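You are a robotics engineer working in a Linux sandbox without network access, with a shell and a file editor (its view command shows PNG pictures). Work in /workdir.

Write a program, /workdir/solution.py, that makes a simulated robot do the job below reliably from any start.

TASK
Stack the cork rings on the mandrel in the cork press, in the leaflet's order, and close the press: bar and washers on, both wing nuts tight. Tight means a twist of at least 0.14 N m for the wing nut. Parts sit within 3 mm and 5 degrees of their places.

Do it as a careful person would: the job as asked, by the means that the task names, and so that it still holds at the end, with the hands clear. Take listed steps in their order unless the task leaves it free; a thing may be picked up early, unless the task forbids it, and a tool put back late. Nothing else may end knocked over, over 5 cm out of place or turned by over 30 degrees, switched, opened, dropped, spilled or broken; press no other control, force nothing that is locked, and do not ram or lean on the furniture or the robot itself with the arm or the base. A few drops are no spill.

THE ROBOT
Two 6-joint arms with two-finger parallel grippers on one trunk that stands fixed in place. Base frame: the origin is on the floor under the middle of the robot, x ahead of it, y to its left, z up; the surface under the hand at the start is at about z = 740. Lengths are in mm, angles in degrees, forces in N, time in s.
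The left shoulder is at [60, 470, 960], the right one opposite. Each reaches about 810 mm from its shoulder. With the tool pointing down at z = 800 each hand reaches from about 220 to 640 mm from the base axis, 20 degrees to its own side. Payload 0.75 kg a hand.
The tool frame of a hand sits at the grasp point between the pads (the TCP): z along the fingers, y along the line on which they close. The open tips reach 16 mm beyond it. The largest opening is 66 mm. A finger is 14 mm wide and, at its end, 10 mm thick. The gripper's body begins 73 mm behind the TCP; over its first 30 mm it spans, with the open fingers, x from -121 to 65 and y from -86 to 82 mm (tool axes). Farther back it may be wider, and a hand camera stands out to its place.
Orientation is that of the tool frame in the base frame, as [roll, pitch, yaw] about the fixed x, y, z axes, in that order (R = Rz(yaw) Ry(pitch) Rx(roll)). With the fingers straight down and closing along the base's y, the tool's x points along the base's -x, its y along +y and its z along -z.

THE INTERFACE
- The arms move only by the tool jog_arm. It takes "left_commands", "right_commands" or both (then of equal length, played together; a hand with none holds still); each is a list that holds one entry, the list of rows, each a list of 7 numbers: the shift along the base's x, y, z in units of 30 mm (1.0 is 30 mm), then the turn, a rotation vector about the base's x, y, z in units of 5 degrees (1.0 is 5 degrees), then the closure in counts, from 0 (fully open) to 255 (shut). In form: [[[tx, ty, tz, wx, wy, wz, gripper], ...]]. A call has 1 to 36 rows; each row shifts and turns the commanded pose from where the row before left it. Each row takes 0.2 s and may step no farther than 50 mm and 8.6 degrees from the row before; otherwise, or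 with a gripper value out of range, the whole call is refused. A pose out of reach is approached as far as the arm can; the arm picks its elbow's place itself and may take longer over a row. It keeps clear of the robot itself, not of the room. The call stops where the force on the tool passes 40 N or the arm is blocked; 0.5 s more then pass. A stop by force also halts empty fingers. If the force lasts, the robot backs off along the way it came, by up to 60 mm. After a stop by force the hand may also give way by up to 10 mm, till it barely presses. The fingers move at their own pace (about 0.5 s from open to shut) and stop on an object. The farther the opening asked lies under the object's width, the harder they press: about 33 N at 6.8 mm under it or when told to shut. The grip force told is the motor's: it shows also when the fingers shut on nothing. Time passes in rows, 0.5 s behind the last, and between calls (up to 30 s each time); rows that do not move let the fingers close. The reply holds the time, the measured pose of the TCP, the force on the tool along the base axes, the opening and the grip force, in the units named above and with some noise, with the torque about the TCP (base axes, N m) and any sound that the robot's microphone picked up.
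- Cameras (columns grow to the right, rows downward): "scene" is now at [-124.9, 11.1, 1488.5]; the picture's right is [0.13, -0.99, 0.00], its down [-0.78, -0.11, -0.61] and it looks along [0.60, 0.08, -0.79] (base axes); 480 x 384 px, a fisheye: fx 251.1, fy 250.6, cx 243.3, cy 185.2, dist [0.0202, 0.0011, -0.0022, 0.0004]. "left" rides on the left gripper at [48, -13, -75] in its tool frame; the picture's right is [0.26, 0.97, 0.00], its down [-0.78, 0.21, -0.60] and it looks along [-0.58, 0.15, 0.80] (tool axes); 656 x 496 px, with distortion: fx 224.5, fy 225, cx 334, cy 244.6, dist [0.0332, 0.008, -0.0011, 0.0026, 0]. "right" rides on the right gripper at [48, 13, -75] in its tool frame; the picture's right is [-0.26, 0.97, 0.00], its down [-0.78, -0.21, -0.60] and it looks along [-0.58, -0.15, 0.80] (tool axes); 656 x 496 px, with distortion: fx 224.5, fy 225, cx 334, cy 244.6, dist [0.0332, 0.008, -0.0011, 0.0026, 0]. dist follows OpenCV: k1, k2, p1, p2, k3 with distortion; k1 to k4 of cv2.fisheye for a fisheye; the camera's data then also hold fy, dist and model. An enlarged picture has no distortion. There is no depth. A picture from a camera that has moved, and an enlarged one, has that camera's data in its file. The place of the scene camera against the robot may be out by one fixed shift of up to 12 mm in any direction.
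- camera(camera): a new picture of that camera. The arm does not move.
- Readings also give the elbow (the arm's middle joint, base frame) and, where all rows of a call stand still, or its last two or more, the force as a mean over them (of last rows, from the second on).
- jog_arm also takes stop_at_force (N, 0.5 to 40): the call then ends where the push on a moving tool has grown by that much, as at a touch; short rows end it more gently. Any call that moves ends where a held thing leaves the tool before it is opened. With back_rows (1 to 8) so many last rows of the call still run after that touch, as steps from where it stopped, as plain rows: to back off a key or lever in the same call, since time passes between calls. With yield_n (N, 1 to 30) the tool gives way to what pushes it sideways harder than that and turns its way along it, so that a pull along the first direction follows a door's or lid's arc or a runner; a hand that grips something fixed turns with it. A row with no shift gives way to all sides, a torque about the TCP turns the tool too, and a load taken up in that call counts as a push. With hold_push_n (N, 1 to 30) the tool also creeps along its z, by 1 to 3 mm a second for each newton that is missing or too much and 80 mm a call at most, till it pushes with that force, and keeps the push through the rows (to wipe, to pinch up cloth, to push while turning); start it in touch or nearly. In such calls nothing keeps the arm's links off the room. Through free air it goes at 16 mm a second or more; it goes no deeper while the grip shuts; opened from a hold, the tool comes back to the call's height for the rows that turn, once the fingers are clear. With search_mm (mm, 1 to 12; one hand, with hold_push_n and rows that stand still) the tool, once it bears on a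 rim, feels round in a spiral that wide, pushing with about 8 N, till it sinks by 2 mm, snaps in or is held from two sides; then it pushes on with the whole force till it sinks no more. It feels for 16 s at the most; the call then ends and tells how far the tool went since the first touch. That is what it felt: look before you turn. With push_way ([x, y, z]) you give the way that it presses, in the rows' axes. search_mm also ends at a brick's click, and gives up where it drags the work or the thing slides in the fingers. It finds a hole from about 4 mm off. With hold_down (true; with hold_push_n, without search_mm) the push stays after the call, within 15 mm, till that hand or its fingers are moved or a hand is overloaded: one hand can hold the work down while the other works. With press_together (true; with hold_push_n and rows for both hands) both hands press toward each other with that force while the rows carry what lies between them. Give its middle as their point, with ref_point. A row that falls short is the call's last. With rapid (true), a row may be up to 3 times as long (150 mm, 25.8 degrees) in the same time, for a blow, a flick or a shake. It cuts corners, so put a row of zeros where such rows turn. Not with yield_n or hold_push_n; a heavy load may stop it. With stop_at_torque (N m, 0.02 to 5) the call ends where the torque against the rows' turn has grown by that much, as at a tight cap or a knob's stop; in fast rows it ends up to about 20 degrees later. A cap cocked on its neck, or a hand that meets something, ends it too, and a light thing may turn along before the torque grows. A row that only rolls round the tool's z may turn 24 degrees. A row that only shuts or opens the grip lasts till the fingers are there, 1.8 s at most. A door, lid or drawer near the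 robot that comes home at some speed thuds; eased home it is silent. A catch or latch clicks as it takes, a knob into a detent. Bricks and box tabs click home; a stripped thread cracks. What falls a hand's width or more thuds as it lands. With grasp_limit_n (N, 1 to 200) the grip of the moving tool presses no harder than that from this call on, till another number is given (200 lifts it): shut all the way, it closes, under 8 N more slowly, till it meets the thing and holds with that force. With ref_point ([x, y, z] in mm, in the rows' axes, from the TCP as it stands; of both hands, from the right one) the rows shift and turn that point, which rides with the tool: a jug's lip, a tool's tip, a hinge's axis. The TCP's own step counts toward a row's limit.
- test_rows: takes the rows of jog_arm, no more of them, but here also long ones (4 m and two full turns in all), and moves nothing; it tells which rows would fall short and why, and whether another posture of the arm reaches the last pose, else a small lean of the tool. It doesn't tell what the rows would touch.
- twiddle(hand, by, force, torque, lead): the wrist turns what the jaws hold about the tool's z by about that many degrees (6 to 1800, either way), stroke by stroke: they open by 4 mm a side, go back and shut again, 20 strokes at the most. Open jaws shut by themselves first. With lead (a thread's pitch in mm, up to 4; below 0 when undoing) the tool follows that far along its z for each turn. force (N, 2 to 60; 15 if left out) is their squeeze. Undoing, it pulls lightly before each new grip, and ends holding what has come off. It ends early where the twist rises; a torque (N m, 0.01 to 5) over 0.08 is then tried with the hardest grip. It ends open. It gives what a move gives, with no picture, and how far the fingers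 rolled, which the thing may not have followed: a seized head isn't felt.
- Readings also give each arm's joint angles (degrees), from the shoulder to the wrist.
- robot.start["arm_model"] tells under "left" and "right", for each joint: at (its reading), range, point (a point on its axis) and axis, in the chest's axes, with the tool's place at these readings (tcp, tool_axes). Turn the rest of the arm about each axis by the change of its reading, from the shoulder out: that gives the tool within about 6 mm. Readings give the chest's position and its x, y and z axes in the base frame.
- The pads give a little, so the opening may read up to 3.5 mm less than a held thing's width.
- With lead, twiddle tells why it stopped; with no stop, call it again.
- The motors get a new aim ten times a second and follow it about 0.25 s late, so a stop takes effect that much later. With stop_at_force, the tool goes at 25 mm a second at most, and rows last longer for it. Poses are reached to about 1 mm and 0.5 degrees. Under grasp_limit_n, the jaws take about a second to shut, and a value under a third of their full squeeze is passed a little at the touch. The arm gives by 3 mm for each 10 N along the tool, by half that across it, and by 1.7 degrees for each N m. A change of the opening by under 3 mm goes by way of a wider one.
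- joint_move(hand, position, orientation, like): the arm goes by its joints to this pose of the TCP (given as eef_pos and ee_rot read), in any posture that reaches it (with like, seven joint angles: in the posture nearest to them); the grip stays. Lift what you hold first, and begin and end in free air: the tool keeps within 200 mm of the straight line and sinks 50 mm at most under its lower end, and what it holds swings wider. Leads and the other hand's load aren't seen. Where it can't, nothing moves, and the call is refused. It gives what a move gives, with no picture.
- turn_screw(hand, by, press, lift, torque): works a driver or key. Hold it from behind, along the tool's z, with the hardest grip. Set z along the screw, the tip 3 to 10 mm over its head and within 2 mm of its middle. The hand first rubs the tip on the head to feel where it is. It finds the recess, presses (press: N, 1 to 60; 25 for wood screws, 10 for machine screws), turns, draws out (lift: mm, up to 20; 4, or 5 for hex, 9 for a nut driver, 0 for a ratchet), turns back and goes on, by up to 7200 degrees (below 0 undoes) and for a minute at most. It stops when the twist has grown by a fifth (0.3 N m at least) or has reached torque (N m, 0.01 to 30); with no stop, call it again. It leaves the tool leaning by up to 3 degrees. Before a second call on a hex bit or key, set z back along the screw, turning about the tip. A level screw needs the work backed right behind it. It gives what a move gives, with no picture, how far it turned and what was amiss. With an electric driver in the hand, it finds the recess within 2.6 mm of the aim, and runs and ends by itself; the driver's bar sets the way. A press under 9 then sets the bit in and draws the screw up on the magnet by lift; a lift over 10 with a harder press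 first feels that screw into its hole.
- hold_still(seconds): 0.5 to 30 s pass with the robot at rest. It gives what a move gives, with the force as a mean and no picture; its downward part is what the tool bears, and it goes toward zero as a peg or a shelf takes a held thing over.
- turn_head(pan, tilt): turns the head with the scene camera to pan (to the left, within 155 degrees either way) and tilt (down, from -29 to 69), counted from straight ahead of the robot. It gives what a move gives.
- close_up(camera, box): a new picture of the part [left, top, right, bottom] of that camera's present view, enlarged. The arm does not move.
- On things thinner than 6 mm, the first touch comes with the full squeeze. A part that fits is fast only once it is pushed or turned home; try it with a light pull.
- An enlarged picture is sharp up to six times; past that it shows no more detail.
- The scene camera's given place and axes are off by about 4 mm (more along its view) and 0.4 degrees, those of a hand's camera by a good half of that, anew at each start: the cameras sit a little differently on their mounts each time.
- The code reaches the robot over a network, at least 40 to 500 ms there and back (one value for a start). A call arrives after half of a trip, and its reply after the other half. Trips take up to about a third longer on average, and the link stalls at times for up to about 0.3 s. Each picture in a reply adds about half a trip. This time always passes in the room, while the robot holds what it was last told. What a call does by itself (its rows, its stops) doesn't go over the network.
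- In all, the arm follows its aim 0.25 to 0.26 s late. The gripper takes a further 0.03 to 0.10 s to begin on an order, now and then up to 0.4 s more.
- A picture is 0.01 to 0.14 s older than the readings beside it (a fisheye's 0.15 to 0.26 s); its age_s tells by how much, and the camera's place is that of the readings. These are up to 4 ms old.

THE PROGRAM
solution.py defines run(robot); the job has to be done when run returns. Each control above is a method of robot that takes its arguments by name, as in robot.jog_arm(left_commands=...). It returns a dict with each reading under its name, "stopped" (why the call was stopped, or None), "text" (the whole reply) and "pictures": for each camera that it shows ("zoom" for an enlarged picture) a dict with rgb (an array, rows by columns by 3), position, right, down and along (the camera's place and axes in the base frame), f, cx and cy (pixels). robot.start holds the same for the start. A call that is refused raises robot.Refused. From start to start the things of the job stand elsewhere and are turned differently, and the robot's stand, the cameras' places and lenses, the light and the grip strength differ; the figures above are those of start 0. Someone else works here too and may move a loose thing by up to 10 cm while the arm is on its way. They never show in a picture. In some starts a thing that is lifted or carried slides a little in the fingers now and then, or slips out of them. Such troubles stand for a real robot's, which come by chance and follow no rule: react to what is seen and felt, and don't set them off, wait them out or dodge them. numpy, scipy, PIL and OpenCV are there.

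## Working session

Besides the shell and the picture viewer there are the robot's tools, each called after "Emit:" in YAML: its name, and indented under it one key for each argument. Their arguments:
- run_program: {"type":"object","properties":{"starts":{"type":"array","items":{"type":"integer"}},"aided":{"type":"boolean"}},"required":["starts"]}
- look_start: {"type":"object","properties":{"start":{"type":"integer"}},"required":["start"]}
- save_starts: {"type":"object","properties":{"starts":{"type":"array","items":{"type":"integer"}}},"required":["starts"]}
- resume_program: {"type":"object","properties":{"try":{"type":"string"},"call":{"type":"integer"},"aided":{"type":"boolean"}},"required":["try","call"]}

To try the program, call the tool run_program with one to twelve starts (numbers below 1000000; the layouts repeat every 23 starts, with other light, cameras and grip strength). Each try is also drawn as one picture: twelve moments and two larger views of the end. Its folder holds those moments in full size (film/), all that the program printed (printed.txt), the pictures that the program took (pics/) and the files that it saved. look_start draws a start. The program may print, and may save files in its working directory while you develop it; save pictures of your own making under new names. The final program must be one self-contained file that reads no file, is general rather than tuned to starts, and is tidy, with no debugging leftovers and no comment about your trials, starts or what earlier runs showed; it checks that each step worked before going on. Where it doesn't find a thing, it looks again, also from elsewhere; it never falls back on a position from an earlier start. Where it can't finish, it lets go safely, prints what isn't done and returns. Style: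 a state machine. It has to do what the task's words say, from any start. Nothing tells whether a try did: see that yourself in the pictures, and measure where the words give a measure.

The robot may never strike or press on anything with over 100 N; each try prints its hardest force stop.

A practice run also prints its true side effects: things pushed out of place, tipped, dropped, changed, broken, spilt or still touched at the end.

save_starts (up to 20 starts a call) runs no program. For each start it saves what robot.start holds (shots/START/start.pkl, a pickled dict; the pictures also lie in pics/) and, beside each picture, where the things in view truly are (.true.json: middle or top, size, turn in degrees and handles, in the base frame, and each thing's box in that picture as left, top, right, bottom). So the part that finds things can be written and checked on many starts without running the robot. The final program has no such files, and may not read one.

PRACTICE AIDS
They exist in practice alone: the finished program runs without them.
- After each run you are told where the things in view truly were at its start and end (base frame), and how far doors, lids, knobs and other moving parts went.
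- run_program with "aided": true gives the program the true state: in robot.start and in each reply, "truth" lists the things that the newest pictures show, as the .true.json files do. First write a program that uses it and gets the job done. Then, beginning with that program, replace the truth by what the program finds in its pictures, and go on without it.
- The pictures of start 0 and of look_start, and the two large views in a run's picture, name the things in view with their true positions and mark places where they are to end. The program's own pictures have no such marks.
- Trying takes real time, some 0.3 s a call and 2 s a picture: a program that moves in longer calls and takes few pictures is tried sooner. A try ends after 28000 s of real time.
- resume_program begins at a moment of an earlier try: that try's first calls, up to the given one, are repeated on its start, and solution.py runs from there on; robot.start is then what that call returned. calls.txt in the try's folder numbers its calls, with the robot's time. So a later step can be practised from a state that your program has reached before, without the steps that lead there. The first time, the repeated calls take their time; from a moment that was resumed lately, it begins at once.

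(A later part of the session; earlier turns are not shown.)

```bash
cd /workdir; cat src/d_survey.py
```

```text
# ---------------------------------------------------------------------------------------------
# Finding the things in a plan of the table, pieced together from the scene camera's close-ups.
# ---------------------------------------------------------------------------------------------

PLAN_X, PLAN_Y, PLAN_PIXEL = (215, 890), (-735, 825), 0.625
COARSE = 3   # plan pixels to a pixel of the colour maps

# The logarithms of red, green and blue over those of the bare table.
TINT = {"burl": (-0.54, -0.89, -1.12), "red": (0.16, -0.86, -0.94), "plain": (0.28, 0.09, -0.27),
        "green": (-0.92, -0.24, -0.74), "board": (0.09, -0.29, -0.77)}
# The boards' sizes, and the turns in which they look alike in outline.
BOARDS = {"ring board": ((198, 240), (0, 90)), "parts board": ((198, 210), (0, 90, 180, 270))}
BOOST = {"nut": 1.25}   # a nut's many faint edges keep its score low


def lacking(kinds, things):
    return list((Counter(kinds) - Counter(thing.kind for thing in things)).elements())


def make_plan(tiles):
    """One view straight down from the tiles' common eye."""
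    eye = tiles[0].eye
    size = [round((high - low) / PLAN_PIXEL) for low, high in (PLAN_X, PLAN_Y)]
    plan = View(None, frame(eye, [[0, -1, 0], [-1, 0, 0], [0, 0, -1]]), [(eye[2] - TABLE) / PLAN_PIXEL] * 2,
                [(PLAN_Y[1] - eye[1]) / PLAN_PIXEL, (PLAN_X[1] - eye[0]) / PLAN_PIXEL])
    plan.rgb = np.zeros((*size, 3), np.uint8)

    def lens(view):
        return np.array([[view.focal[0], 0, view.centre[0]], [0, view.focal[1], view.centre[1]], [0, 0, 1]])

    for top in range(0, size[0], 200):
        strip = plan.rgb[top:top + 200]
        total = np.zeros((*strip.shape[:2], 4), np.float32)
        for tile in tiles:
            inside = np.pad(np.ones(np.subtract(tile.rgb.shape[:2], 4), np.uint8), 2)
            for solid in tile.blinds:
                cv2.fillConvexPoly(inside, cv2.convexHull(np.int32(tile.project(solid.corners))), 0)
            weight = cv2.distanceTransform(inside, cv2.DIST_L1, 3)[..., None] ** 3
            mapping = lens(plan) @ plan.pose[:3, :3].T @ tile.pose[:3, :3] @ np.linalg.inv(lens(tile))
            mapping[1] -= top * mapping[2]
            total += cv2.warpPerspective(np.dstack([tile.rgb * weight, weight]), mapping, strip.shape[1::-1])
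        strip[:] = total[..., :3] / (total[..., 3:] + 1e-6) + 0.5
    return plan


def blur(image, sigma):
    return cv2.GaussianBlur(image.astype(np.float32), (0, 0), sigma)


def peaks(response, count, radius, least):
    """The highest separate peaks of a map, as (column, row)."""
    response, found = response.copy(), []
    while len(found) < count and response.max() > least:
        found.append(cv2.minMaxLoc(response)[3])
        cv2.circle(response, found[-1], int(radius), -9, -1)
    return found


def attitudes(kind):
    """The ways in which a loose part may lie, in lots from the likeliest to the rarest."""
    def leaning(tilts, ways):
        return [rot(tilt * rot_z(way)[:, 0]) for tilt in tilts for way in ways]

    if kind == "nut":
        upright = [rot_z(yaw) for yaw in range(0, 180, 15)]
        return (upright, [rot_z(yaw) @ rot([112, 0, 0]) for yaw in range(0, 360, 15)],
                [lean @ turn for lean in leaning([24], range(0, 360, 60)) for turn in upright[::2]])
    if kind == "washer":
        return [np.eye(3)], leaning([15, 28, 40], range(0, 360, 40))
    return ([np.eye(3)], leaning([14, 28], range(0, 360, 45)),
            leaning([45], range(0, 360, 40)) + leaning([90], range(0, 180, 20)))


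def best_match(view, kind, guesses, reach, sigma, solids, keep=3):
    """The thing that fits the view best, from the most promising of the guessed poses: (evidence, thing)."""
    shape, found = SHAPES[kind], []
    widths = (8, 5, 3, 2, 1.5) if view.scale(guesses[0][:3, 3]) * shape.step > 4 else (4, 3, 2, 1.5)
    slid = sorted((slide(view, shape, pose, reach, solids) for pose in guesses), key=lambda s: -s[0])
    for _, pose in slid[:keep]:
        fit, pose = fit_pose([view], shape, pose, sigma, widths, solids)
        trust = 0.4 + 1.2 * fit.count / max(len(view.outline(shape, pose, border=-1e4)[0]), 1)
        if kind == "washer":
            trust = min(trust, 0.3 + 2 * abs(unit(pose[:3, 3] - view.eye) @ pose[:3, 2]))
        found.append((fit.evidence, Thing(kind, pose, fit.score * min(1, trust))))
    return max(found, key=lambda f: f[0])


def recognise(view, kind, centre, reach, solids, depth=3):
    """Fit a small part near that centre, trying the rarer attitudes only if it fits badly."""
    evidence, best = -np.inf, None
    for rank, lot in enumerate(attitudes(kind)):
        lean = 8 if rank else 2
        match = best_match(view, kind, [frame(centre + 3 * bool(rank) * UP, axes) for axes in lot], reach,
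                           [depth + 1, depth + 1, depth, lean, lean, 8], solids)
        if match[0] > evidence + 0.05 * abs(match[0]):
            evidence, best = match
        if best.score > (0.55 if kind == "nut" else 0.7):
            break
    return upright(best)


def upright(thing):
    """The same thing with its axis pointing up, if it is alike from both ends."""
    if thing.kind == "nut" or thing.pose[2, 2] >= 0:
        return thing
    return Thing(thing.kind, thing.pose @ frame(axes=rot_y(180)), thing.score)


def rested(thing, eye, solids, farther=12, nearer=30):
    """The thing moved along the line of sight, by so much at most, till it just lies on what is under it."""
    ray = unit(thing.place - eye)
    under = [s for s in solids if s.high[2] < max(TABLE + 25, thing.place[2] + 4)
             and span(s.middle, thing.place) < s.radius + 90]
    for along in np.arange(farther, -nearer, -0.5):
        moved = Thing(thing.kind, shifted(thing.pose, along * ray), thing.score)
        if all(own.low[2] > TABLE and all(own.gap(s) > -0.8 for s in under) for own in moved.solids):
            return moved
    return thing


class Survey:
    """What a plan of the table shows."""

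    def __init__(self, plan, outline=None, known=()):
        """With the table's outline and some known things, a plan of a small part of it will do."""
        self.plan, self.doubts, self.least = plan, [], 0.55 * bool(known)
        self.colour = np.log(self.shrunk(plan.rgb) + np.float32(4))
        self.busy = self.shrunk(np.einsum("ijk,ijk->ij", plan.grain, plan.grain))
        if outline is None:
            self.ground, corners = self.bare_table()
            outline = self.point(corners, TABLE)
        self.outline = outline
        self.table = cv2.fillConvexPoly(np.zeros(self.busy.shape, np.uint8), np.int32(self.cells(outline).round()), 1)
        if known:
            self.table &= cv2.erode(np.uint8(self.shrunk(plan.rgb).any(2)), np.ones((5, 5)))
            bare = self.colour[self.table & ~self.covered(solids_of(known), 3) > 0]
            self.ground = np.median(bare, 0) if len(bare) else np.zeros(3)
        self.bright = (self.colour - self.ground)[..., 1] > 0.13

    @staticmethod
    def shrunk(image):
        return cv2.resize(image, None, fx=1 / COARSE, fy=1 / COARSE, interpolation=cv2.INTER_AREA)

    def point(self, cell, z):
        return self.plan.hit((np.asarray(cell) + 0.5) * COARSE - 0.5, z)

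    def cells(self, points):
        return (self.plan.project(points) + 0.5) / COARSE - 0.5

    def bare_table(self):
        """The colour that the bare table would have at each cell, and the cells at its corners."""
        rows, columns = self.colour.shape[:2]
        v, u = np.float32(np.mgrid[-1:1:rows * 1j, -1:1:columns * 1j])
        terms = np.stack([u ** i * v ** j for i in range(5) for j in range(3) if i + j < 5], -1)
        middle = self.colour[rows // 2:3 * rows // 4, columns // 5:4 * columns // 5].reshape(-1, 3)
        warmth = middle[:, 0] - middle[:, 2]
        self.ground = mean = np.median(middle[warmth < np.quantile(warmth, 0.4)], 0)
        plain = blur(self.busy, 6) < np.quantile(blur(self.busy, 6)[self.colour[..., 1] > mean[1] - 1], 0.6)
        for hue, brightness in ((0.06, 0.15), (0.05, 0.12), (0.05, 0.1), (0.04, 0.1), (0.04, 0.1)):
            bare = plain & (self.likeness((0, 0, 0), hue, brightness) > 0.3)
            known = terms[bare][::5]
            self.ground = mean + terms @ np.linalg.solve(known.T @ known + 5 * np.eye(terms.shape[-1], dtype="f"),
                                                         known.T @ (self.colour[bare][::5] - mean))
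        bare = cv2.morphologyEx(np.uint8(self.likeness((0, 0, 0), 0.07, 0.25) > 0.3), cv2.MORPH_OPEN, np.ones((7, 7)))
        return self.ground, self.largest_hull(bare)

    @staticmethod
    def largest_hull(mask):
        contours = cv2.findContours(mask, cv2.RETR_EXTERNAL, cv2.CHAIN_APPROX_SIMPLE)[0]
        return cv2.convexHull(max(contours, key=cv2.contourArea))[:, 0] if contours else np.zeros((1, 2), np.int32)

    def likeness(self, tint, hue=0.1, brightness=0.25):
        miss = self.colour - np.minimum(self.ground + np.float32(tint), np.log(np.float32(255)))
        level = miss.mean(2)
        return np.exp(-0.5 * (((miss - level[..., None]) ** 2).sum(2) / hue ** 2 + (level / brightness) ** 2))

    def covered(self, solids, grow=1):
        mask = np.zeros(self.table.shape, np.uint8)
        for solid in solids:
            cv2.fillConvexPoly(mask, cv2.convexHull(np.int32(np.round(self.cells(solid.corners)))), 1)
        return cv2.dilate(mask, np.ones((2 * grow + 1,) * 2)) > 0

    def patches(self, mask, size, z, count):
        """The poses of the rectangles of that size which the mask fills best."""
        mask = cv2.resize(mask.astype(np.float32), None, fx=0.5, fy=0.5, interpolation=cv2.INTER_AREA)
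        cell = 2 * COARSE * PLAN_PIXEL
        half = int(np.hypot(*size) / 2 / cell) + 6
        grid = -cell * np.moveaxis(np.mgrid[-half:half + 1, -half:half + 1], 0, -1)
        best, turn = np.zeros_like(mask), np.zeros_like(mask)
        for yaw in range(-90, 90, 3):
            outside = (np.abs(grid @ rot_z(yaw)[:2, :2]) - np.divide(size, 2)).max(-1)
            core, rim = outside < 0, (outside > 3) & (outside < 15)
            kernel = np.float32(core / core.sum() - 0.7 * rim / rim.sum())
            response = cv2.filter2D(mask, -1, kernel, borderType=cv2.BORDER_CONSTANT)
            turn[response > best], best = yaw, np.maximum(best, response)
        return [frame(self.point((2 * u + 0.5, 2 * v + 0.5), z), rot_z(turn[v, u]))
                for u, v in peaks(best, count, 12, 0.1)]

    def farther(self, pose, distance):
        return shifted(pose, distance * unit(pose[:3, 3] - self.plan.eye))

    def fixture(self, kind, mask, size, top, turns):
        guesses = [patch @ frame(-top * UP, rot_z(turn))
                   for patch in self.patches(mask, size, TABLE + top, 2) for turn in turns]
        thing = Thing(kind, np.eye(4), 0.0)
        for keep in (4, 3)[:len(guesses)]:
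            thing = best_match(self.plan, kind, guesses, 15, [8, 8, 6, 0.5, 0.5, 3], (), keep)[1]
            guesses = [self.farther(thing.pose, distance) for distance in (-14, -7, 0, 7, 14)]
        return thing

    def board(self, kind, free):
        size, turns = BOARDS[kind]
        return self.fixture(kind, (self.likeness(TINT["board"], 0.13, 0.25) > 0.25) & free, size, 8, turns)

    def revisit(self, fixture, solids):
        """A known fixture where it now stands: a board may have been moved."""
        if fixture.kind not in BOARDS:
            return fixture
        fit, _ = fit_pose([self.plan], fixture.shape, fixture.pose, [1, 1, 0, 0, 0, 0.3], (3, 2, 1.5), solids)
        if fit.score > 0.45:
            return fixture
        found = self.board(fixture.kind, self.table)
        foot = self.plan.hit(self.plan.project(found.place), TABLE)
        return Thing(found.kind, frame(foot, rot_z(heading(found.pose[:3, 0])))) if found.score > 0.5 else fixture

    def leaflet(self):
        """The leaflet, from the foot of the one large bright sheet."""
        sheet = cv2.morphologyEx(self.bright & self.table, cv2.MORPH_CLOSE, np.ones((3, 3)))
        for contour in cv2.findContours(sheet, cv2.RETR_EXTERNAL, cv2.CHAIN_APPROX_SIMPLE)[0]:
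            cv2.drawContours(sheet, [contour], 0, 1, -1)
        sheet = cv2.morphologyEx(sheet, cv2.MORPH_OPEN, np.ones((25, 25)))
        corners = self.point(cv2.approxPolyDP(self.largest_hull(sheet), 4, True)[:, 0], TABLE)
        sides = [(a, b) for a, b in zip(corners, np.roll(corners, 1, 0)) if abs(a[1] - b[1]) > 200]
        if not sides:
            return []
        a, b = min(sides, key=lambda side: side[0][0] + side[1][0])
        return [Thing("leaflet", frame((a + b) / 2, rot_z(wrap(heading(b - a) - 90, 180))))]

    def fixtures(self):
        """The press, the boards and the leaflet. Their known sizes also set the camera's height and tilt."""
        leaflet = self.leaflet()
        free = self.table & ~self.covered(solids_of(leaflet), 3)
        things = [self.fixture("press", self.bright & free, (64, 160), BLOCK_TOP - 2, (0,)),
                  *(self.board(kind, free) for kind in BOARDS)]
        things = [thing for thing in things if thing.score > 0.3]
        eye = self.plan.eye.copy()

        def camera(x):
            return nudged(self.plan.pose, np.r_[0, 0, x[:3], 0])

        def level(thing, x):
            foot = eye + (thing.place - eye) * (TABLE - eye[2]) / (thing.place[2] - eye[2])
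            return frame(foot + [*x[:2], 0], rot_z(heading(thing.pose[:3, 0]) + x[2]))

        def place(x):
            back = self.plan.pose @ inverse(camera(x))
            return [back @ level(thing, x[3 * k + 3:]) for k, thing in enumerate(things)]

        if things:
            x = snap([(self.plan, thing.shape) for thing in things], place,
                     [10, 0.5, 0.5] + [15, 15, 1] * len(things), (4, 3, 2, 1.5, 1.5)).x
            things = [Thing(thing.kind, level(thing, x[3 * k + 3:]), thing.score) for k, thing in enumerate(things)]
            self.plan.pose = camera(x)
        return things + self.leaflet()

    def floor(self, cell, known):
        """The height of the table, or of a board, at that cell."""
        point = self.point(cell, TABLE + 6)
        return TABLE + 8 * any(thing.kind in BOARDS and thing.solids[0].holds(point) for thing in known)

    def in_front(self, known):
        """The solids that may hide a part or pass for one: all but the boards and their low pegs."""
        return [s for thing in known for s in thing.solids if thing.kind not in BOARDS or s.high[2] > TABLE + 25]

    def bar(self, known):
        tall = self.in_front(known)
        wood = self.bright & self.table & ~self.covered(tall, 2)
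        finds = []
        for patch in self.patches(wood, (32, 156), TABLE + 16, 2):
            for lean, tilts in ((1, [(0, 0)]), (6, [(p, r) for p in (-7, 0, 7) for r in (-20, 0, 20, 90)])):
                guesses = [self.farther(patch @ frame([0, 0, -5], rot([*tilt, yaw])), distance)
                           for tilt in tilts for yaw in (-2, 0, 2) for distance in (-5, 5)]
                evidence, bar = best_match(self.plan, "bar", guesses, 12, [5, 5, 4, lean, lean, 4], tall, 2 + lean)
                finds.append((evidence * (1.05 if lean == 1 else 1), bar))
        if not finds:
            return []
        bar = max(finds, key=lambda f: f[0])[1]
        return [rested(upright(bar), self.plan.eye, solids_of(known))] if bar.score > 0.35 else []

    def rings(self, known, wanted):
        tall = self.in_front(known)
        free = self.table & ~self.covered(tall)
        likeness = {kind: self.likeness(TINT[kind], 0.13 if kind in ("red", "green") else 0.09, 0.3) for kind in RINGS}
        likeness["plain"] *= likeness["plain"] > self.likeness(TINT["board"], 0.09, 0.3)
        found = []
        for kind in (kind for kind in RINGS if wanted.count(kind)):
            blob = blur(likeness[kind] * free, 4) - blur(likeness[kind] * free, 12)
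            for cell in peaks(blob, wanted.count(kind) + 4, 9, max(0.03, 0.2 * blob.max())):
                centre = self.point(cell, self.floor(cell, known) + HEIGHT[kind] * 0.8) - 0.3 * HEIGHT[kind] * UP
                if len(self.choose(found, (), [kind] * wanted.count(kind), 0.6)) == wanted.count(kind):
                    break
                ring = recognise(self.plan, kind, centre, 10, tall)
                face = self.cells(apply(ring.pose, circle(10, HEIGHT[kind] / 2 * UP, 24)[:, 0]))
                share = np.quantile(View.sample(likeness[kind], face), 0.75)
                found.append(Thing(kind, ring.pose, ring.score * min(1, 0.4 + 2 * share)))
        return self.choose(found, known, wanted, 0.38)

    def unexplained(self, known):
        """The strength of the edges on the table that the known things don't account for."""
        explained = np.uint8(self.covered(self.in_front(known), 2) | (cv2.erode(self.table, np.ones((7, 7))) == 0))
        for board in (thing for thing in known if thing.kind in BOARDS):
            for cell in self.cells(apply(board.pose, self.plan.outline(board.shape, board.pose)[0])):
                cv2.circle(explained, tuple(map(int, np.round(cell))), 2, 1, -1)
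        return self.busy * (explained == 0)

    def fittings(self, known, wanted):
        """Washers and nuts: sought wherever there are round edges, or any that aren't explained."""
        x, y = np.meshgrid(*[np.arange(-23, 24) * PLAN_PIXEL] * 2)
        rims = sum(np.exp(-((np.hypot(x, y) - radius) / 0.7) ** 2) for radius in (4.6, 11.8))
        kernels = [np.float32(wave(2 * np.arctan2(y, x)) * rims / rims.sum()) for wave in (np.cos, np.sin)]
        rounds = sum(cv2.filter2D(self.plan.grain[..., k], -1, kernel) for k, kernel in enumerate(kernels))
        rounds = self.shrunk(cv2.dilate(rounds, np.ones((3, 3)))) * self.table
        rounds[self.covered(solids_of(t for t in known if t.kind not in FIXTURES[:3]))] = 0
        found = []
        for cell in peaks(rounds, 6, 9, 0.08) + peaks(blur(self.unexplained(known), 4), 12, 9, 0.012):
            if any(thing.score > 0.6 and span(self.point(cell, thing.place[2]), thing.place) < 18 for thing in found):
                continue
            sure = [thing.kind for thing in self.choose(found, (), wanted, 0.7)]
            for kind in (kind for kind in ("washer", "nut") if sure.count(kind) < wanted.count(kind)):
                centre = self.point(cell, self.floor(cell, known) + HEIGHT[kind] * 0.8) - 0.3 * HEIGHT[kind] * UP
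                thing = recognise(self.plan, kind, centre, 12, self.in_front(known))
                found.append(Thing(kind, thing.pose, thing.score * BOOST.get(kind, 1)))
                if found[-1].score > 0.7:
                    break
        self.doubts += [thing.place for thing in sorted(found, key=lambda t: -t.score) if 0.3 < thing.score <= 0.5]
        return self.choose(found, known, wanted, 0.5)

    def choose(self, found, known, wanted, least):
        """The best of the finds that don't overlap, and of each kind no more than are wanted."""
        chosen, taken = [], [solid for solid in self.in_front(known) if solid.high[2] > TABLE + 5]
        for thing in sorted(found, key=lambda t: -t.score):
            room = sum(t.kind == thing.kind for t in chosen) < wanted.count(thing.kind)
            free = all(own.gap(solid) > -3.5 for solid in taken for own in thing.solids)
            apart = all(span(thing.place, t.place) > 18 for t in chosen)
            if room and free and apart and thing.score > max(least, self.least):
                chosen.append(thing)
        return [rested(thing, self.plan.eye, solids_of(known)) for thing in chosen]

    def mandrel(self, known):
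        for board in (thing for thing in known if thing.kind == "parts board"):
            pose = frame(apply(board.pose, STAND + HEIGHT["mandrel"] / 2 * UP))
            sigma = [0.7, 0.7, 0.3, 0.7, 0.7, 0]
            fit, pose = fit_pose([self.plan], SHAPES["mandrel"], pose, sigma, solids=board.solids)
            if fit.score > 0.25:
                return [Thing("mandrel", pose, fit.score)]
        return []

    def fallen_mandrel(self, known):
        patches = self.patches(self.unexplained(known) > 0.05, (9, 176), TABLE + ROD, 4)
        guesses = [patch @ frame(axes=rot([90, 0, 0]) @ rot_y(yaw)) for patch in patches for yaw in (-1.5, 1.5)]
        if not guesses:
            return []
        rod = best_match(self.plan, "mandrel", guesses, 12, [5, 5, 3, 3, 3, 3], self.in_front(known))[1]
        return [rested(rod, self.plan.eye, solids_of(known))] if rod.score > 0.45 else []

    def strays(self, known, wanted):
        """Small parts that have fallen on the press's block, or on the bar in the press."""
        solids, found = solids_of(known), []
        ledges = [thing.pose @ frame([x, y, BLOCK_TOP]) for thing in known if thing.kind == "press"
                  for x in (-20, 0, 20) for y in range(-70, 71, 20)]
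        ledges += [thing.pose @ frame([0, y, HEIGHT["bar"] / 2]) for thing in known
                   if thing.kind == "bar" and thing.place[2] > TABLE + 100 for y in range(-70, 71, 20)]
        for ledge, kind in product(ledges, sorted(set(wanted) - {"mandrel", "bar"})):
            centre = apply(ledge, HEIGHT[kind] / 2 * UP)
            pixel = self.plan.project(centre)
            if (self.plan.margin(pixel) > 0 and View.sample(self.plan.rgb, pixel).any()
                    and not any(solid.hides(self.plan.eye, centre[None])[0] for solid in solids)):
                thing = recognise(self.plan, kind, centre, 12, solids)
                new = all(np.linalg.norm(np.cross(other.place - self.plan.eye, unit(thing.place - self.plan.eye))) > 10
                          for other in known if other.kind == kind)
                if new and abs(min(solid.low[2] for solid in thing.solids) - ledge[2, 3]) < 7:
                    found.append(Thing(kind, thing.pose, thing.score * BOOST.get(kind, 1)))
        return self.choose(found, known, wanted, 0.6)

    def parts(self, known, wanted, dropped=False):
        """The loose parts of the wanted kinds, one entry of wanted for each; dropped ones may lie on the press."""
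        found = self.mandrel(known) if "mandrel" in wanted else []
        found += self.bar(known + found) if "bar" in wanted else []
        found += self.rings(known + found, wanted)
        if "mandrel" in wanted and all(thing.kind != "mandrel" for thing in found):
            found += self.fallen_mandrel(known + found)
        found += self.fittings(known + found, wanted)
        return found + self.strays(known + found, lacking(wanted, found)) if dropped else found
```

```bash
cd /workdir; cat src/h_hand.py; cat src/b_shapes.py
```

```text
# ---------------------------------------------------------------------------------------------
# Close work, guided by the hand's own camera.
# ---------------------------------------------------------------------------------------------

PAD = np.array([3.5, 0, 14.0])   # the middle between the fingertips
HOVER = 18
EXTENT = {"mandrel": 22, "bar": 85, "nut": 22, "washer": 15, **dict.fromkeys(RINGS, 20)}
SURE = {**dict.fromkeys(EXTENT, 0.42), "nut": 0.33}   # the score from which a close-up counts as showing a part


def underside(thing):
    return apply(thing.pose, -HEIGHT[thing.kind] / 2 * UP)


def sight(arm, part, reach, solids):
    """What a close-up shows of a part that is expected within reach mm."""
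    if part.kind == "mandrel" and part.tilt < 20:
        view = arm.look([part.place - 65 * UP], EXTENT[part.kind] + reach)
        found = best_match(view, "stand", [frame(part.place)], reach, [4, 4, 1, 0.2, 0.2, 0], ())[1]
    else:
        view = arm.look([part.place], EXTENT[part.kind] + reach)
        found = best_match(view, part.kind, [part.pose], reach, [4, 4, 2, 3, 3, 6], solids)[1]
        if found.score < SURE[part.kind] + 0.15 and part.kind not in ("bar", "mandrel"):
            other = recognise(view, part.kind, part.place, reach + 4, solids)
            found = other if other.score > found.score + 0.05 else found
    pose = found.pose
    if part.kind not in ("bar", "nut"):
        pose = frame(found.place, swing(part.pose[:3, 2], found.pose[:3, 2]) @ part.pose[:3, :3])
    log('sight', part.kind, found.score, difference(pose, part.pose), found.place, found.tilt)
    shot(view, [found], 'sight')
    return Thing(part.kind, pose, found.score)


def inspect(arm, view):
    """Refit the part in the fingers to a picture from the hand."""
    held, blinds = arm.held, fingers(arm.pose, arm.opening, False)
    view.blinds, pad = blinds, arm.pose @ frame(PAD)

    def turned(x):
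        return pad @ nudged(np.eye(4), x) @ inverse(pad) @ held.pose

    if held.kind == "mandrel":
        def place(x):
            return [turned(np.r_[0, x[1], 0, x[2:], 0]) @ frame((x[0] + slid) * UP)]

        best = Thing(held.kind, held.pose, -1)
        for slid in (0, -3, 3, -6, -9, 6, -12, -15):
            fit = snap([(view, held.shape)], place, [2, 0.4, 1, 0.3], (14, 9, 6, 4, 3, 2))
            best = max(best, Thing(held.kind, place(fit.x)[0], fit.score), key=lambda thing: thing.score)
            if best.score > 0.8:
                break
    else:
        sigma = [2, 2, 2, 4, 4, 3]
        best = best_match(view, held.kind, [held.pose], 4, sigma, ())[1]
        if best.score < 0.55:
            guesses = [turned([0, 0, 0, 0, pivot, 0]) for pivot in range(-48, 49, 8)]
            best = max(best, best_match(view, held.kind, guesses, 8, sigma, ())[1], key=lambda thing: thing.score)
    log('inspect', best.score, difference(inverse(arm.pose) @ best.pose, arm.load.pose), arm.opening)
    if best.score > 0.3:
        arm.load = Thing(held.kind, inverse(arm.pose) @ best.pose, best.score)
    view.blinds = blinds + arm.held.solids
    return best.score > 0.3


def find_mouth(view, kind, expected):
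    """The hole, or the top of the rod or stud, that a part of this kind has to meet."""
    if kind == "mandrel":
        shape, reach, sigma = SHAPES["hole"], 3, [0.3, 0.3, 0.3, 0, 0, 0]
    elif kind in RINGS:
        shape, reach, sigma = SHAPES["rod top"], 7, [2, 2, 0.05, 1, 1, 0]
    else:
        shape, reach, sigma = SHAPES["stud top"], 2, [1, 1, 0.05, 0.1, 0.1, 0]
    pose = frame(view.hit(view.project(slide(view, shape, frame(expected), reach)[1][:3, 3]), expected[2]))
    fit, pose = fit_pose([view], shape, pose, sigma, (6, 4, 3, 2))
    log('mouth', fit.score, fit.count, pose[:3, 3] - expected)
    return pose[:3, 3] if fit.score > 0.3 and span(pose[:3, 3], expected) < 8 else expected


def enter(arm, mouth, axes, depth, push):
    """Ease the held part's underside down through the mouth by depth mm; tells whether it went in."""
    foot, stalled = underside(arm.load), 0
    arc = arm.fall(foot) / -arm.fall(foot)[2]
    arm.glide(frame(mouth - 7 * arc + HEIGHT[arm.load.kind] / 2 * UP, axes) @ inverse(arm.load.pose), 6)
    log('  near', underside(arm.held) - mouth, arm.bearing)
    for step in range(12):
        offset = underside(arm.held) - mouth
        height, miss = offset[2], np.linalg.norm(offset + offset[2] * arc)
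        if height < -depth or not arm.holding or arm.stopped or stalled > 18 or arm.bearing > (push if stalled else 8):
            break
        if height < -1.5:
            aim = (height - 6) * UP
        elif height > 5.5 or height > 2 and miss > 0.8 and step < 4:
            aim = -3 * arc
        else:
            aim = (4 - min(height, 0)) * arc
        arm.sink(np.r_[aim - offset, rotvec(axes @ arm.held.pose[:3, :3].T)], foot)
        reached = (underside(arm.held) - mouth)[2]
        stalled = max(stalled + reached - aim[2] - (height - reached), 0) if reached < 2 else 0
        log('  sink', aim[2], '->', underside(arm.held) - mouth, 'miss', (underside(arm.held) - mouth + reached * arc)[:2], arm.bearing, stalled)
    return arm.holding and (underside(arm.held) - mouth)[2] < -depth


def learn_from_touch(arm, mouth):
    """The mandrel's foot rests beside its hole, so a picture tells just where it is in the hand."""
    view = arm.look([mouth], 22)
    if inspect(arm, view):
        foot = view.hit(view.project(underside(arm.held)), mouth[2])
        log('touch', foot - underside(arm.held), foot - mouth)
        shot(view, [arm.held], 'touch')
        if 1.2 < span(foot, mouth) < 15:
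            foot, old, axis = apply(inverse(arm.pose), foot), underside(arm.load), arm.load.pose[:3, 2]
            new = unit(old + axis * ((PAD - old) @ axis) - foot)
            arm.load = Thing("mandrel", frame(foot + HEIGHT["mandrel"] / 2 * new,
                                              swing(axis, new) @ arm.load.pose[:3, :3]))


def start_thread(arm):
    """Turn the held nut a little on its stud; tells whether it then withstands a light pull."""
    foot = underside(arm.load)
    for _ in range(3):
        arm.sink(np.array([0, 0, -1.0, 0, 0, -11]), foot)
    height = underside(arm.held)[2]
    lift = np.eye(6)[1] * (arm.slack[1] + 2.4)
    arm.follow([arm.q - share * lift + np.eye(6)[1] * arm.slack[1] for share in (0.5, 1)], touch=True)
    rise = underside(arm.held)[2] - height
    log('pull', rise, arm.bearing, arm.slack)
    return arm.holding and rise < 4.5


def sight_fitted(arm, part, solids):
    """What a close-up shows of a part in the press; a nut may be turned any way."""
    if part.kind == "nut":
        view = arm.look([part.place], 30)
        guesses = [part.pose @ frame(axes=rot_z(yaw)) for yaw in range(0, 180, 10)]
        found = best_match(view, "nut", guesses, 4, [2, 2, 2, 2, 2, 8], (), 6)[1]
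    else:
        view = arm.look([underside(part) + HOLE_DEPTH * (part.kind == "mandrel") * UP], EXTENT[part.kind] + 15)
        found = best_match(view, part.kind, [part.pose], 5, [2, 2, 2, 2, 2, 3], solids)[1]
    log('fitted', part.kind, found.score, found.place - part.place, found.place[2], found.tilt, wrap(heading(found.pose[:3, 0]), 180))
    shot(view, [found], 'fitted')
    return found


# ---------------------------------------------------------------------------------------------
# Turning a wing nut: the half-open fingers stand astride its wings, like a fork, and the wrist rolls.
# ---------------------------------------------------------------------------------------------

FORK_SHUT, FORK_OPEN = 20, 46   # the fingers' openings astride the wings and clear of them
BACKLASH = 44                   # how far the fork rolls before it meets the wings
STROKE_END = 120                # the wrist's roll at the end of a stroke


def fork_pose(nut, axes, roll=0):
    """The tool's pose with the fingertips on either side of the nut's wings."""
    return frame(nut.place + 2.5 * UP, axes @ rot_z(roll)) @ frame(-TIP * UP)


def plan_fork(arm, nut, obstacles):
    """The best axes for this arm's hand to turn the nut with: (cost, axes)."""
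    def crowding(_, axes):
        return max(body_cost(obstacles.body_room(arm.side, fork_pose(nut, axes, roll))) for roll in range(-90, 121, 30))

    stances = [((tilt / 20) ** 2, pointing(heading(nut.place - shoulder(arm.side)), tilt)) for tilt in range(0, 36, 3)]
    return best_posture(arm, [(price, backed(fork_pose(nut, axes), 15), axes) for price, axes in stances], crowding)


def straddle(arm, nut, axes):
    """Set the fork astride the nut's wings; gives the wrist's roll at which it will meet them, or None."""
    def along_wings():
        return arm.q[5] + heading(nut.pose[:3, 0] @ arm.pose[:3, :3])

    def miss():
        return apply(arm.pose, TIP * UP) - apply(fork_pose(nut, axes), TIP * UP)

    wings = wrap(along_wings() + 30, 180) - 30
    arm.roll(max(wings, -100) - arm.q[5])
    if np.hypot(*miss()[:2]) > 1.8 or abs(miss()[2]) > 2.5:
        arm.settle(fork_pose(nut, axes, heading(arm.pose[:3, 0] @ axes)), TIP * UP, 0.8, 1.2)
        arm.relax()
    log('fork', wings, arm.q, miss(), arm.bearing)
    if np.linalg.norm(miss()) > 5 or arm.stopped or not arm.grip(FORK_SHUT) or arm.opening > FORK_SHUT + 3:
        return None
    return wings + BACKLASH


def wind(arm, contact, most):
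    """Roll the fork on from before its contact, step by step, till the twist is that great; gives the twist."""
    arm.roll(contact - 12 - arm.q[5], 12)
    twist = 0
    while arm.q[5] < STROKE_END and twist < most:
        step = 2 if twist > 0.36 else 4 if twist > 0.13 or arm.q[5] < contact + 14 else 12
        if not arm.roll(step, 4):
            break
        twist = -arm.torque @ arm.pose[:3, 2]
        log('  twist', arm.q[5], twist, wrap(solve(arm.side, arm.aim) - arm.q)[5], arm.opening)
    return twist


# ---------------------------------------------------------------------------------------------
# The shapes of the things: solids to keep clear of, and edges to find in pictures.
# ---------------------------------------------------------------------------------------------

def segment(a, b, step):
    """Edge samples (point, tangent) along a straight line."""
    a, b = np.asarray(a, float), np.asarray(b, float)
    count = max(1, round(np.linalg.norm(b - a) / step))
    share = (np.arange(count) + 0.5) / count
    return np.stack([a + share[:, None] * (b - a), np.tile(unit(b - a), (count, 1))], 1)


def circle(radius, centre, count):
    """Edge samples (point, tangent) round a level circle."""
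    angles = 2 * np.pi * np.arange(count) / count
    c, s = np.cos(angles), np.sin(angles)
    return np.stack([radius * np.c_[c, s, 0 * c] + centre, np.c_[-s, c, 0 * c]], 1)


class Shape:
    """Boxes, upright cylinders and holes in a thing's own frame."""

    def __init__(self, step):
        self.step, self.solids, self.rods, self.bevels = step, [], [], []
        self.lines = np.zeros((0, 2, 3))

    def draw(self, *samples):
        self.lines = np.concatenate([self.lines, *samples])
        return self

    def prism(self, lower, upper, drawn=True):
        self.solids.append(Solid(np.r_[lower, upper]))
        for i in range(len(lower) if drawn else 0):
            self.draw(*(segment(a, b, self.step) for a, b in
                        ((lower[i - 1], lower[i]), (upper[i - 1], upper[i]), (lower[i], upper[i]))))
        return self

    def box(self, xs, ys, zs, drawn=True):
        outline = [(xs[0], ys[0]), (xs[1], ys[0]), (xs[1], ys[1]), (xs[0], ys[1])]
        return self.prism(*(np.array([(x, y, z) for x, y in outline], float) for z in zs), drawn)

    def round(self, radius, centre):
        return circle(radius, centre, max(24, round(6.3 * radius / min(self.step, 2))))

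    def rim(self, radius, z, x=0, y=0):
        return self.draw(self.round(radius, [x, y, z]))

    def cylinder(self, radius, zs, x=0, y=0, bevels=(0, 0)):
        """An upright cylinder, its ends bevelled by so much; an end whose bevel is None isn't drawn."""
        foot, ends = np.array([x, y, 0.0]), []
        for z, bevel, side in zip(zs, bevels, (-1, 1)):
            ends.append(z - side * (bevel or 0))
            if bevel == 0:
                self.rim(radius, z, x, y)
            elif bevel:
                self.bevels.append((self.round(radius, foot + ends[-1] * UP), bevel, side))
        self.solids.append(Solid(np.concatenate([circle(radius, foot + z * UP, 16)[:, 0] for z in ends])))
        self.rods.append((foot, radius, ends))
        return self

    def edges(self, eye):
        """All edge samples, with the cylinders' flanks and bevels as an eye in the shape's frame sees them."""
        edges = [self.lines]
        for foot, radius, zs in self.rods:
            distance = span(eye, foot)
            if distance > 1.2 * radius and zs[1] - zs[0] > 2 * self.step:
                for side in (-1, 1):
                    turn = heading(eye - foot) + side * np.degrees(np.arccos(radius / distance))
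                    point = foot + rot_z(turn)[:, 0] * radius
                    edges.append(segment(point + zs[0] * UP, point + zs[1] * UP, self.step))
        for outer, bevel, side in self.bevels:
            outward, toward = outer[:, 1, [1, 0, 2]] * [1, -1, 0], eye - outer[:, 0]
            flank, end = (outward * toward).sum(1), side * toward[:, 2]
            inner = np.stack([outer[:, 0] + bevel * (side * UP - outward), outer[:, 1]], 1)
            edges += [outer[((flank > 0) != (flank + end > 0)) | (flank > 0) & (end > 0)],
                      inner[(flank + end > 0) != (end > 0)]]
        return np.concatenate(edges)


TABLE = 740.0
BLOCK_TOP, STUD_TOP, STUD_Y = 30.0, 186.0, 58.0   # in the press's frame, which lies on the table
ROD, HOLE_DEPTH = 3.16, 26.0                      # the mandrel's radius, and how deep it stands in the press
STAND = np.array([66.8, -70.5, 8.0])              # the mandrel's foot in the parts board's frame
HEIGHT = {"burl": 12.7, "plain": 12.7, "red": 6.35, "green": 6.35,
          "washer": 2.0, "nut": 9.0, "bar": 14.0, "mandrel": 176.0}
RINGS = ("burl", "plain", "red", "green")
FIXTURES = ("press", "ring board", "parts board", "leaflet")


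def disc_shape(radius, height, bore, bevel):
    shape = Shape(1.5).cylinder(radius, (-height / 2, height / 2), bevels=(bevel, bevel))
    return shape.rim(bore, height / 2).rim(bore, -height / 2)


def nut_shape():
    shape = disc_shape(7.49, HEIGHT["nut"], 4.98, 0.49)
    wing = [(7.08, -2.68), (14.95, 1.92), (18.71, 9.55), (16.66, 14.45), (12.5, 14.45), (7.08, 4.72)]
    crest = [(12.57, -1.07), (16.6, -1.07), (16.6, 1.07), (12.57, 1.07)]
    for side in (-1, 1):
        faces = [np.array([(side * r, y, z) for r, z in wing]) for y in (-1.72, 1.72)]
        top = np.array([(side * r, y, 14.67) for r, y in crest])
        shape.prism(*faces, drawn=False).draw(*(segment(top[k - 1], top[k], 0.9) for k in range(4)))
        shape.draw(*(segment(face[k], face[k + 1], 1.3) for face in faces for k in (0, 1, 2, 4)))
    return shape


def bar_shape():
    shape = Shape(3).box((-15, 15), (-78, 78), (-6.8, 6.8))
    for y in (-STUD_Y, 0, STUD_Y):
        shape.rim(4.65, 6.8, 0, y).rim(4.65, -6.8, 0, y)
    return shape


def press_shape():
    shape = Shape(4).box((-38, 38), (-105, 105), (0.5, 4)).box((-30, 30), (-80, 80), (4, BLOCK_TOP))
    for side in (-1, 1):
        shape.cylinder(3.9, (BLOCK_TOP, STUD_TOP), 0, side * STUD_Y, (0, 0.9))
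        shape.rim(3.45, 4.7, 24, side * 93).rim(3.45, 4.7, -24, side * 93)
    return shape.rim(3.8, BLOCK_TOP)


def ring_board_shape():
    shape = Shape(4).box((-97.5, 97.5), (-120, 120), (0, 8))
    for x in (-66, 0, 66):
        for y in (-90, -30, 30, 90):
            shape.cylinder(8.6, (8, 13.3), x, y).box((x - 2, x + 2), (y - 2, y + 2), (13, 17), drawn=False)
    return shape


def parts_board_shape():
    shape = Shape(4).box((-97.5, 97.5), (-105, 105), (0, 8)).cylinder(12.9, (8, 35), *STAND[:2])
    for y in (55, -15.2):
        shape.box((0.8, 46.8), (y - 3.9, y + 3.9), (8, 15.2))
    for y in (75, 30):
        shape.cylinder(6.6, (8, 15.1), -54.7, y).box((-57, -52.5), (y - 2, y + 2), (15, 19), drawn=False)
    return shape


def leaflet_shape():
    side = [(0, 0), (0, 8), (160, 255), (200, 255), (200, 0)]
    return Shape(10).prism(*(np.array([(x, y, z) for x, z in side], float) for y in (-215, 215)), drawn=False)


SHAPES = {**{kind: disc_shape(15.875, HEIGHT[kind], 4.45, 0.5) for kind in RINGS},
          "washer": disc_shape(11.93, HEIGHT["washer"], 4.69, 0.22), "nut": nut_shape(), "bar": bar_shape(),
          "mandrel": Shape(2.5).cylinder(ROD, (-88, 88), bevels=(1.2, 1.2)),
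          "stand": Shape(2).cylinder(ROD, (-61, 88), bevels=(None, 1.2)).cylinder(13.05, (-88, -61)),
          "hole": Shape(0.5).rim(3.8, 0),
          "rod top": Shape(1.5).cylinder(ROD, (-25, 0), bevels=(None, 1.2)),
          "stud top": Shape(1.0).cylinder(3.9, (-8, 0), bevels=(None, 0.9)),
          "press": press_shape(), "ring board": ring_board_shape(),
          "parts board": parts_board_shape(), "leaflet": leaflet_shape()}


@dataclass(frozen=True, eq=False)
class Thing:
    kind: str
    pose: np.ndarray
    score: float = 1.0

    @property
    def shape(self):
        return SHAPES[self.kind]

    @property
    def place(self):
        return self.pose[:3, 3]

    @property
    def tilt(self):
        return angle_between(self.pose[:3, 2], UP)

    @cached_property
    def solids(self):
        return [solid.at(self.pose) for solid in self.shape.solids]


def solids_of(things, but=None):
    return [solid for thing in things if thing is not but for solid in thing.solids]
```

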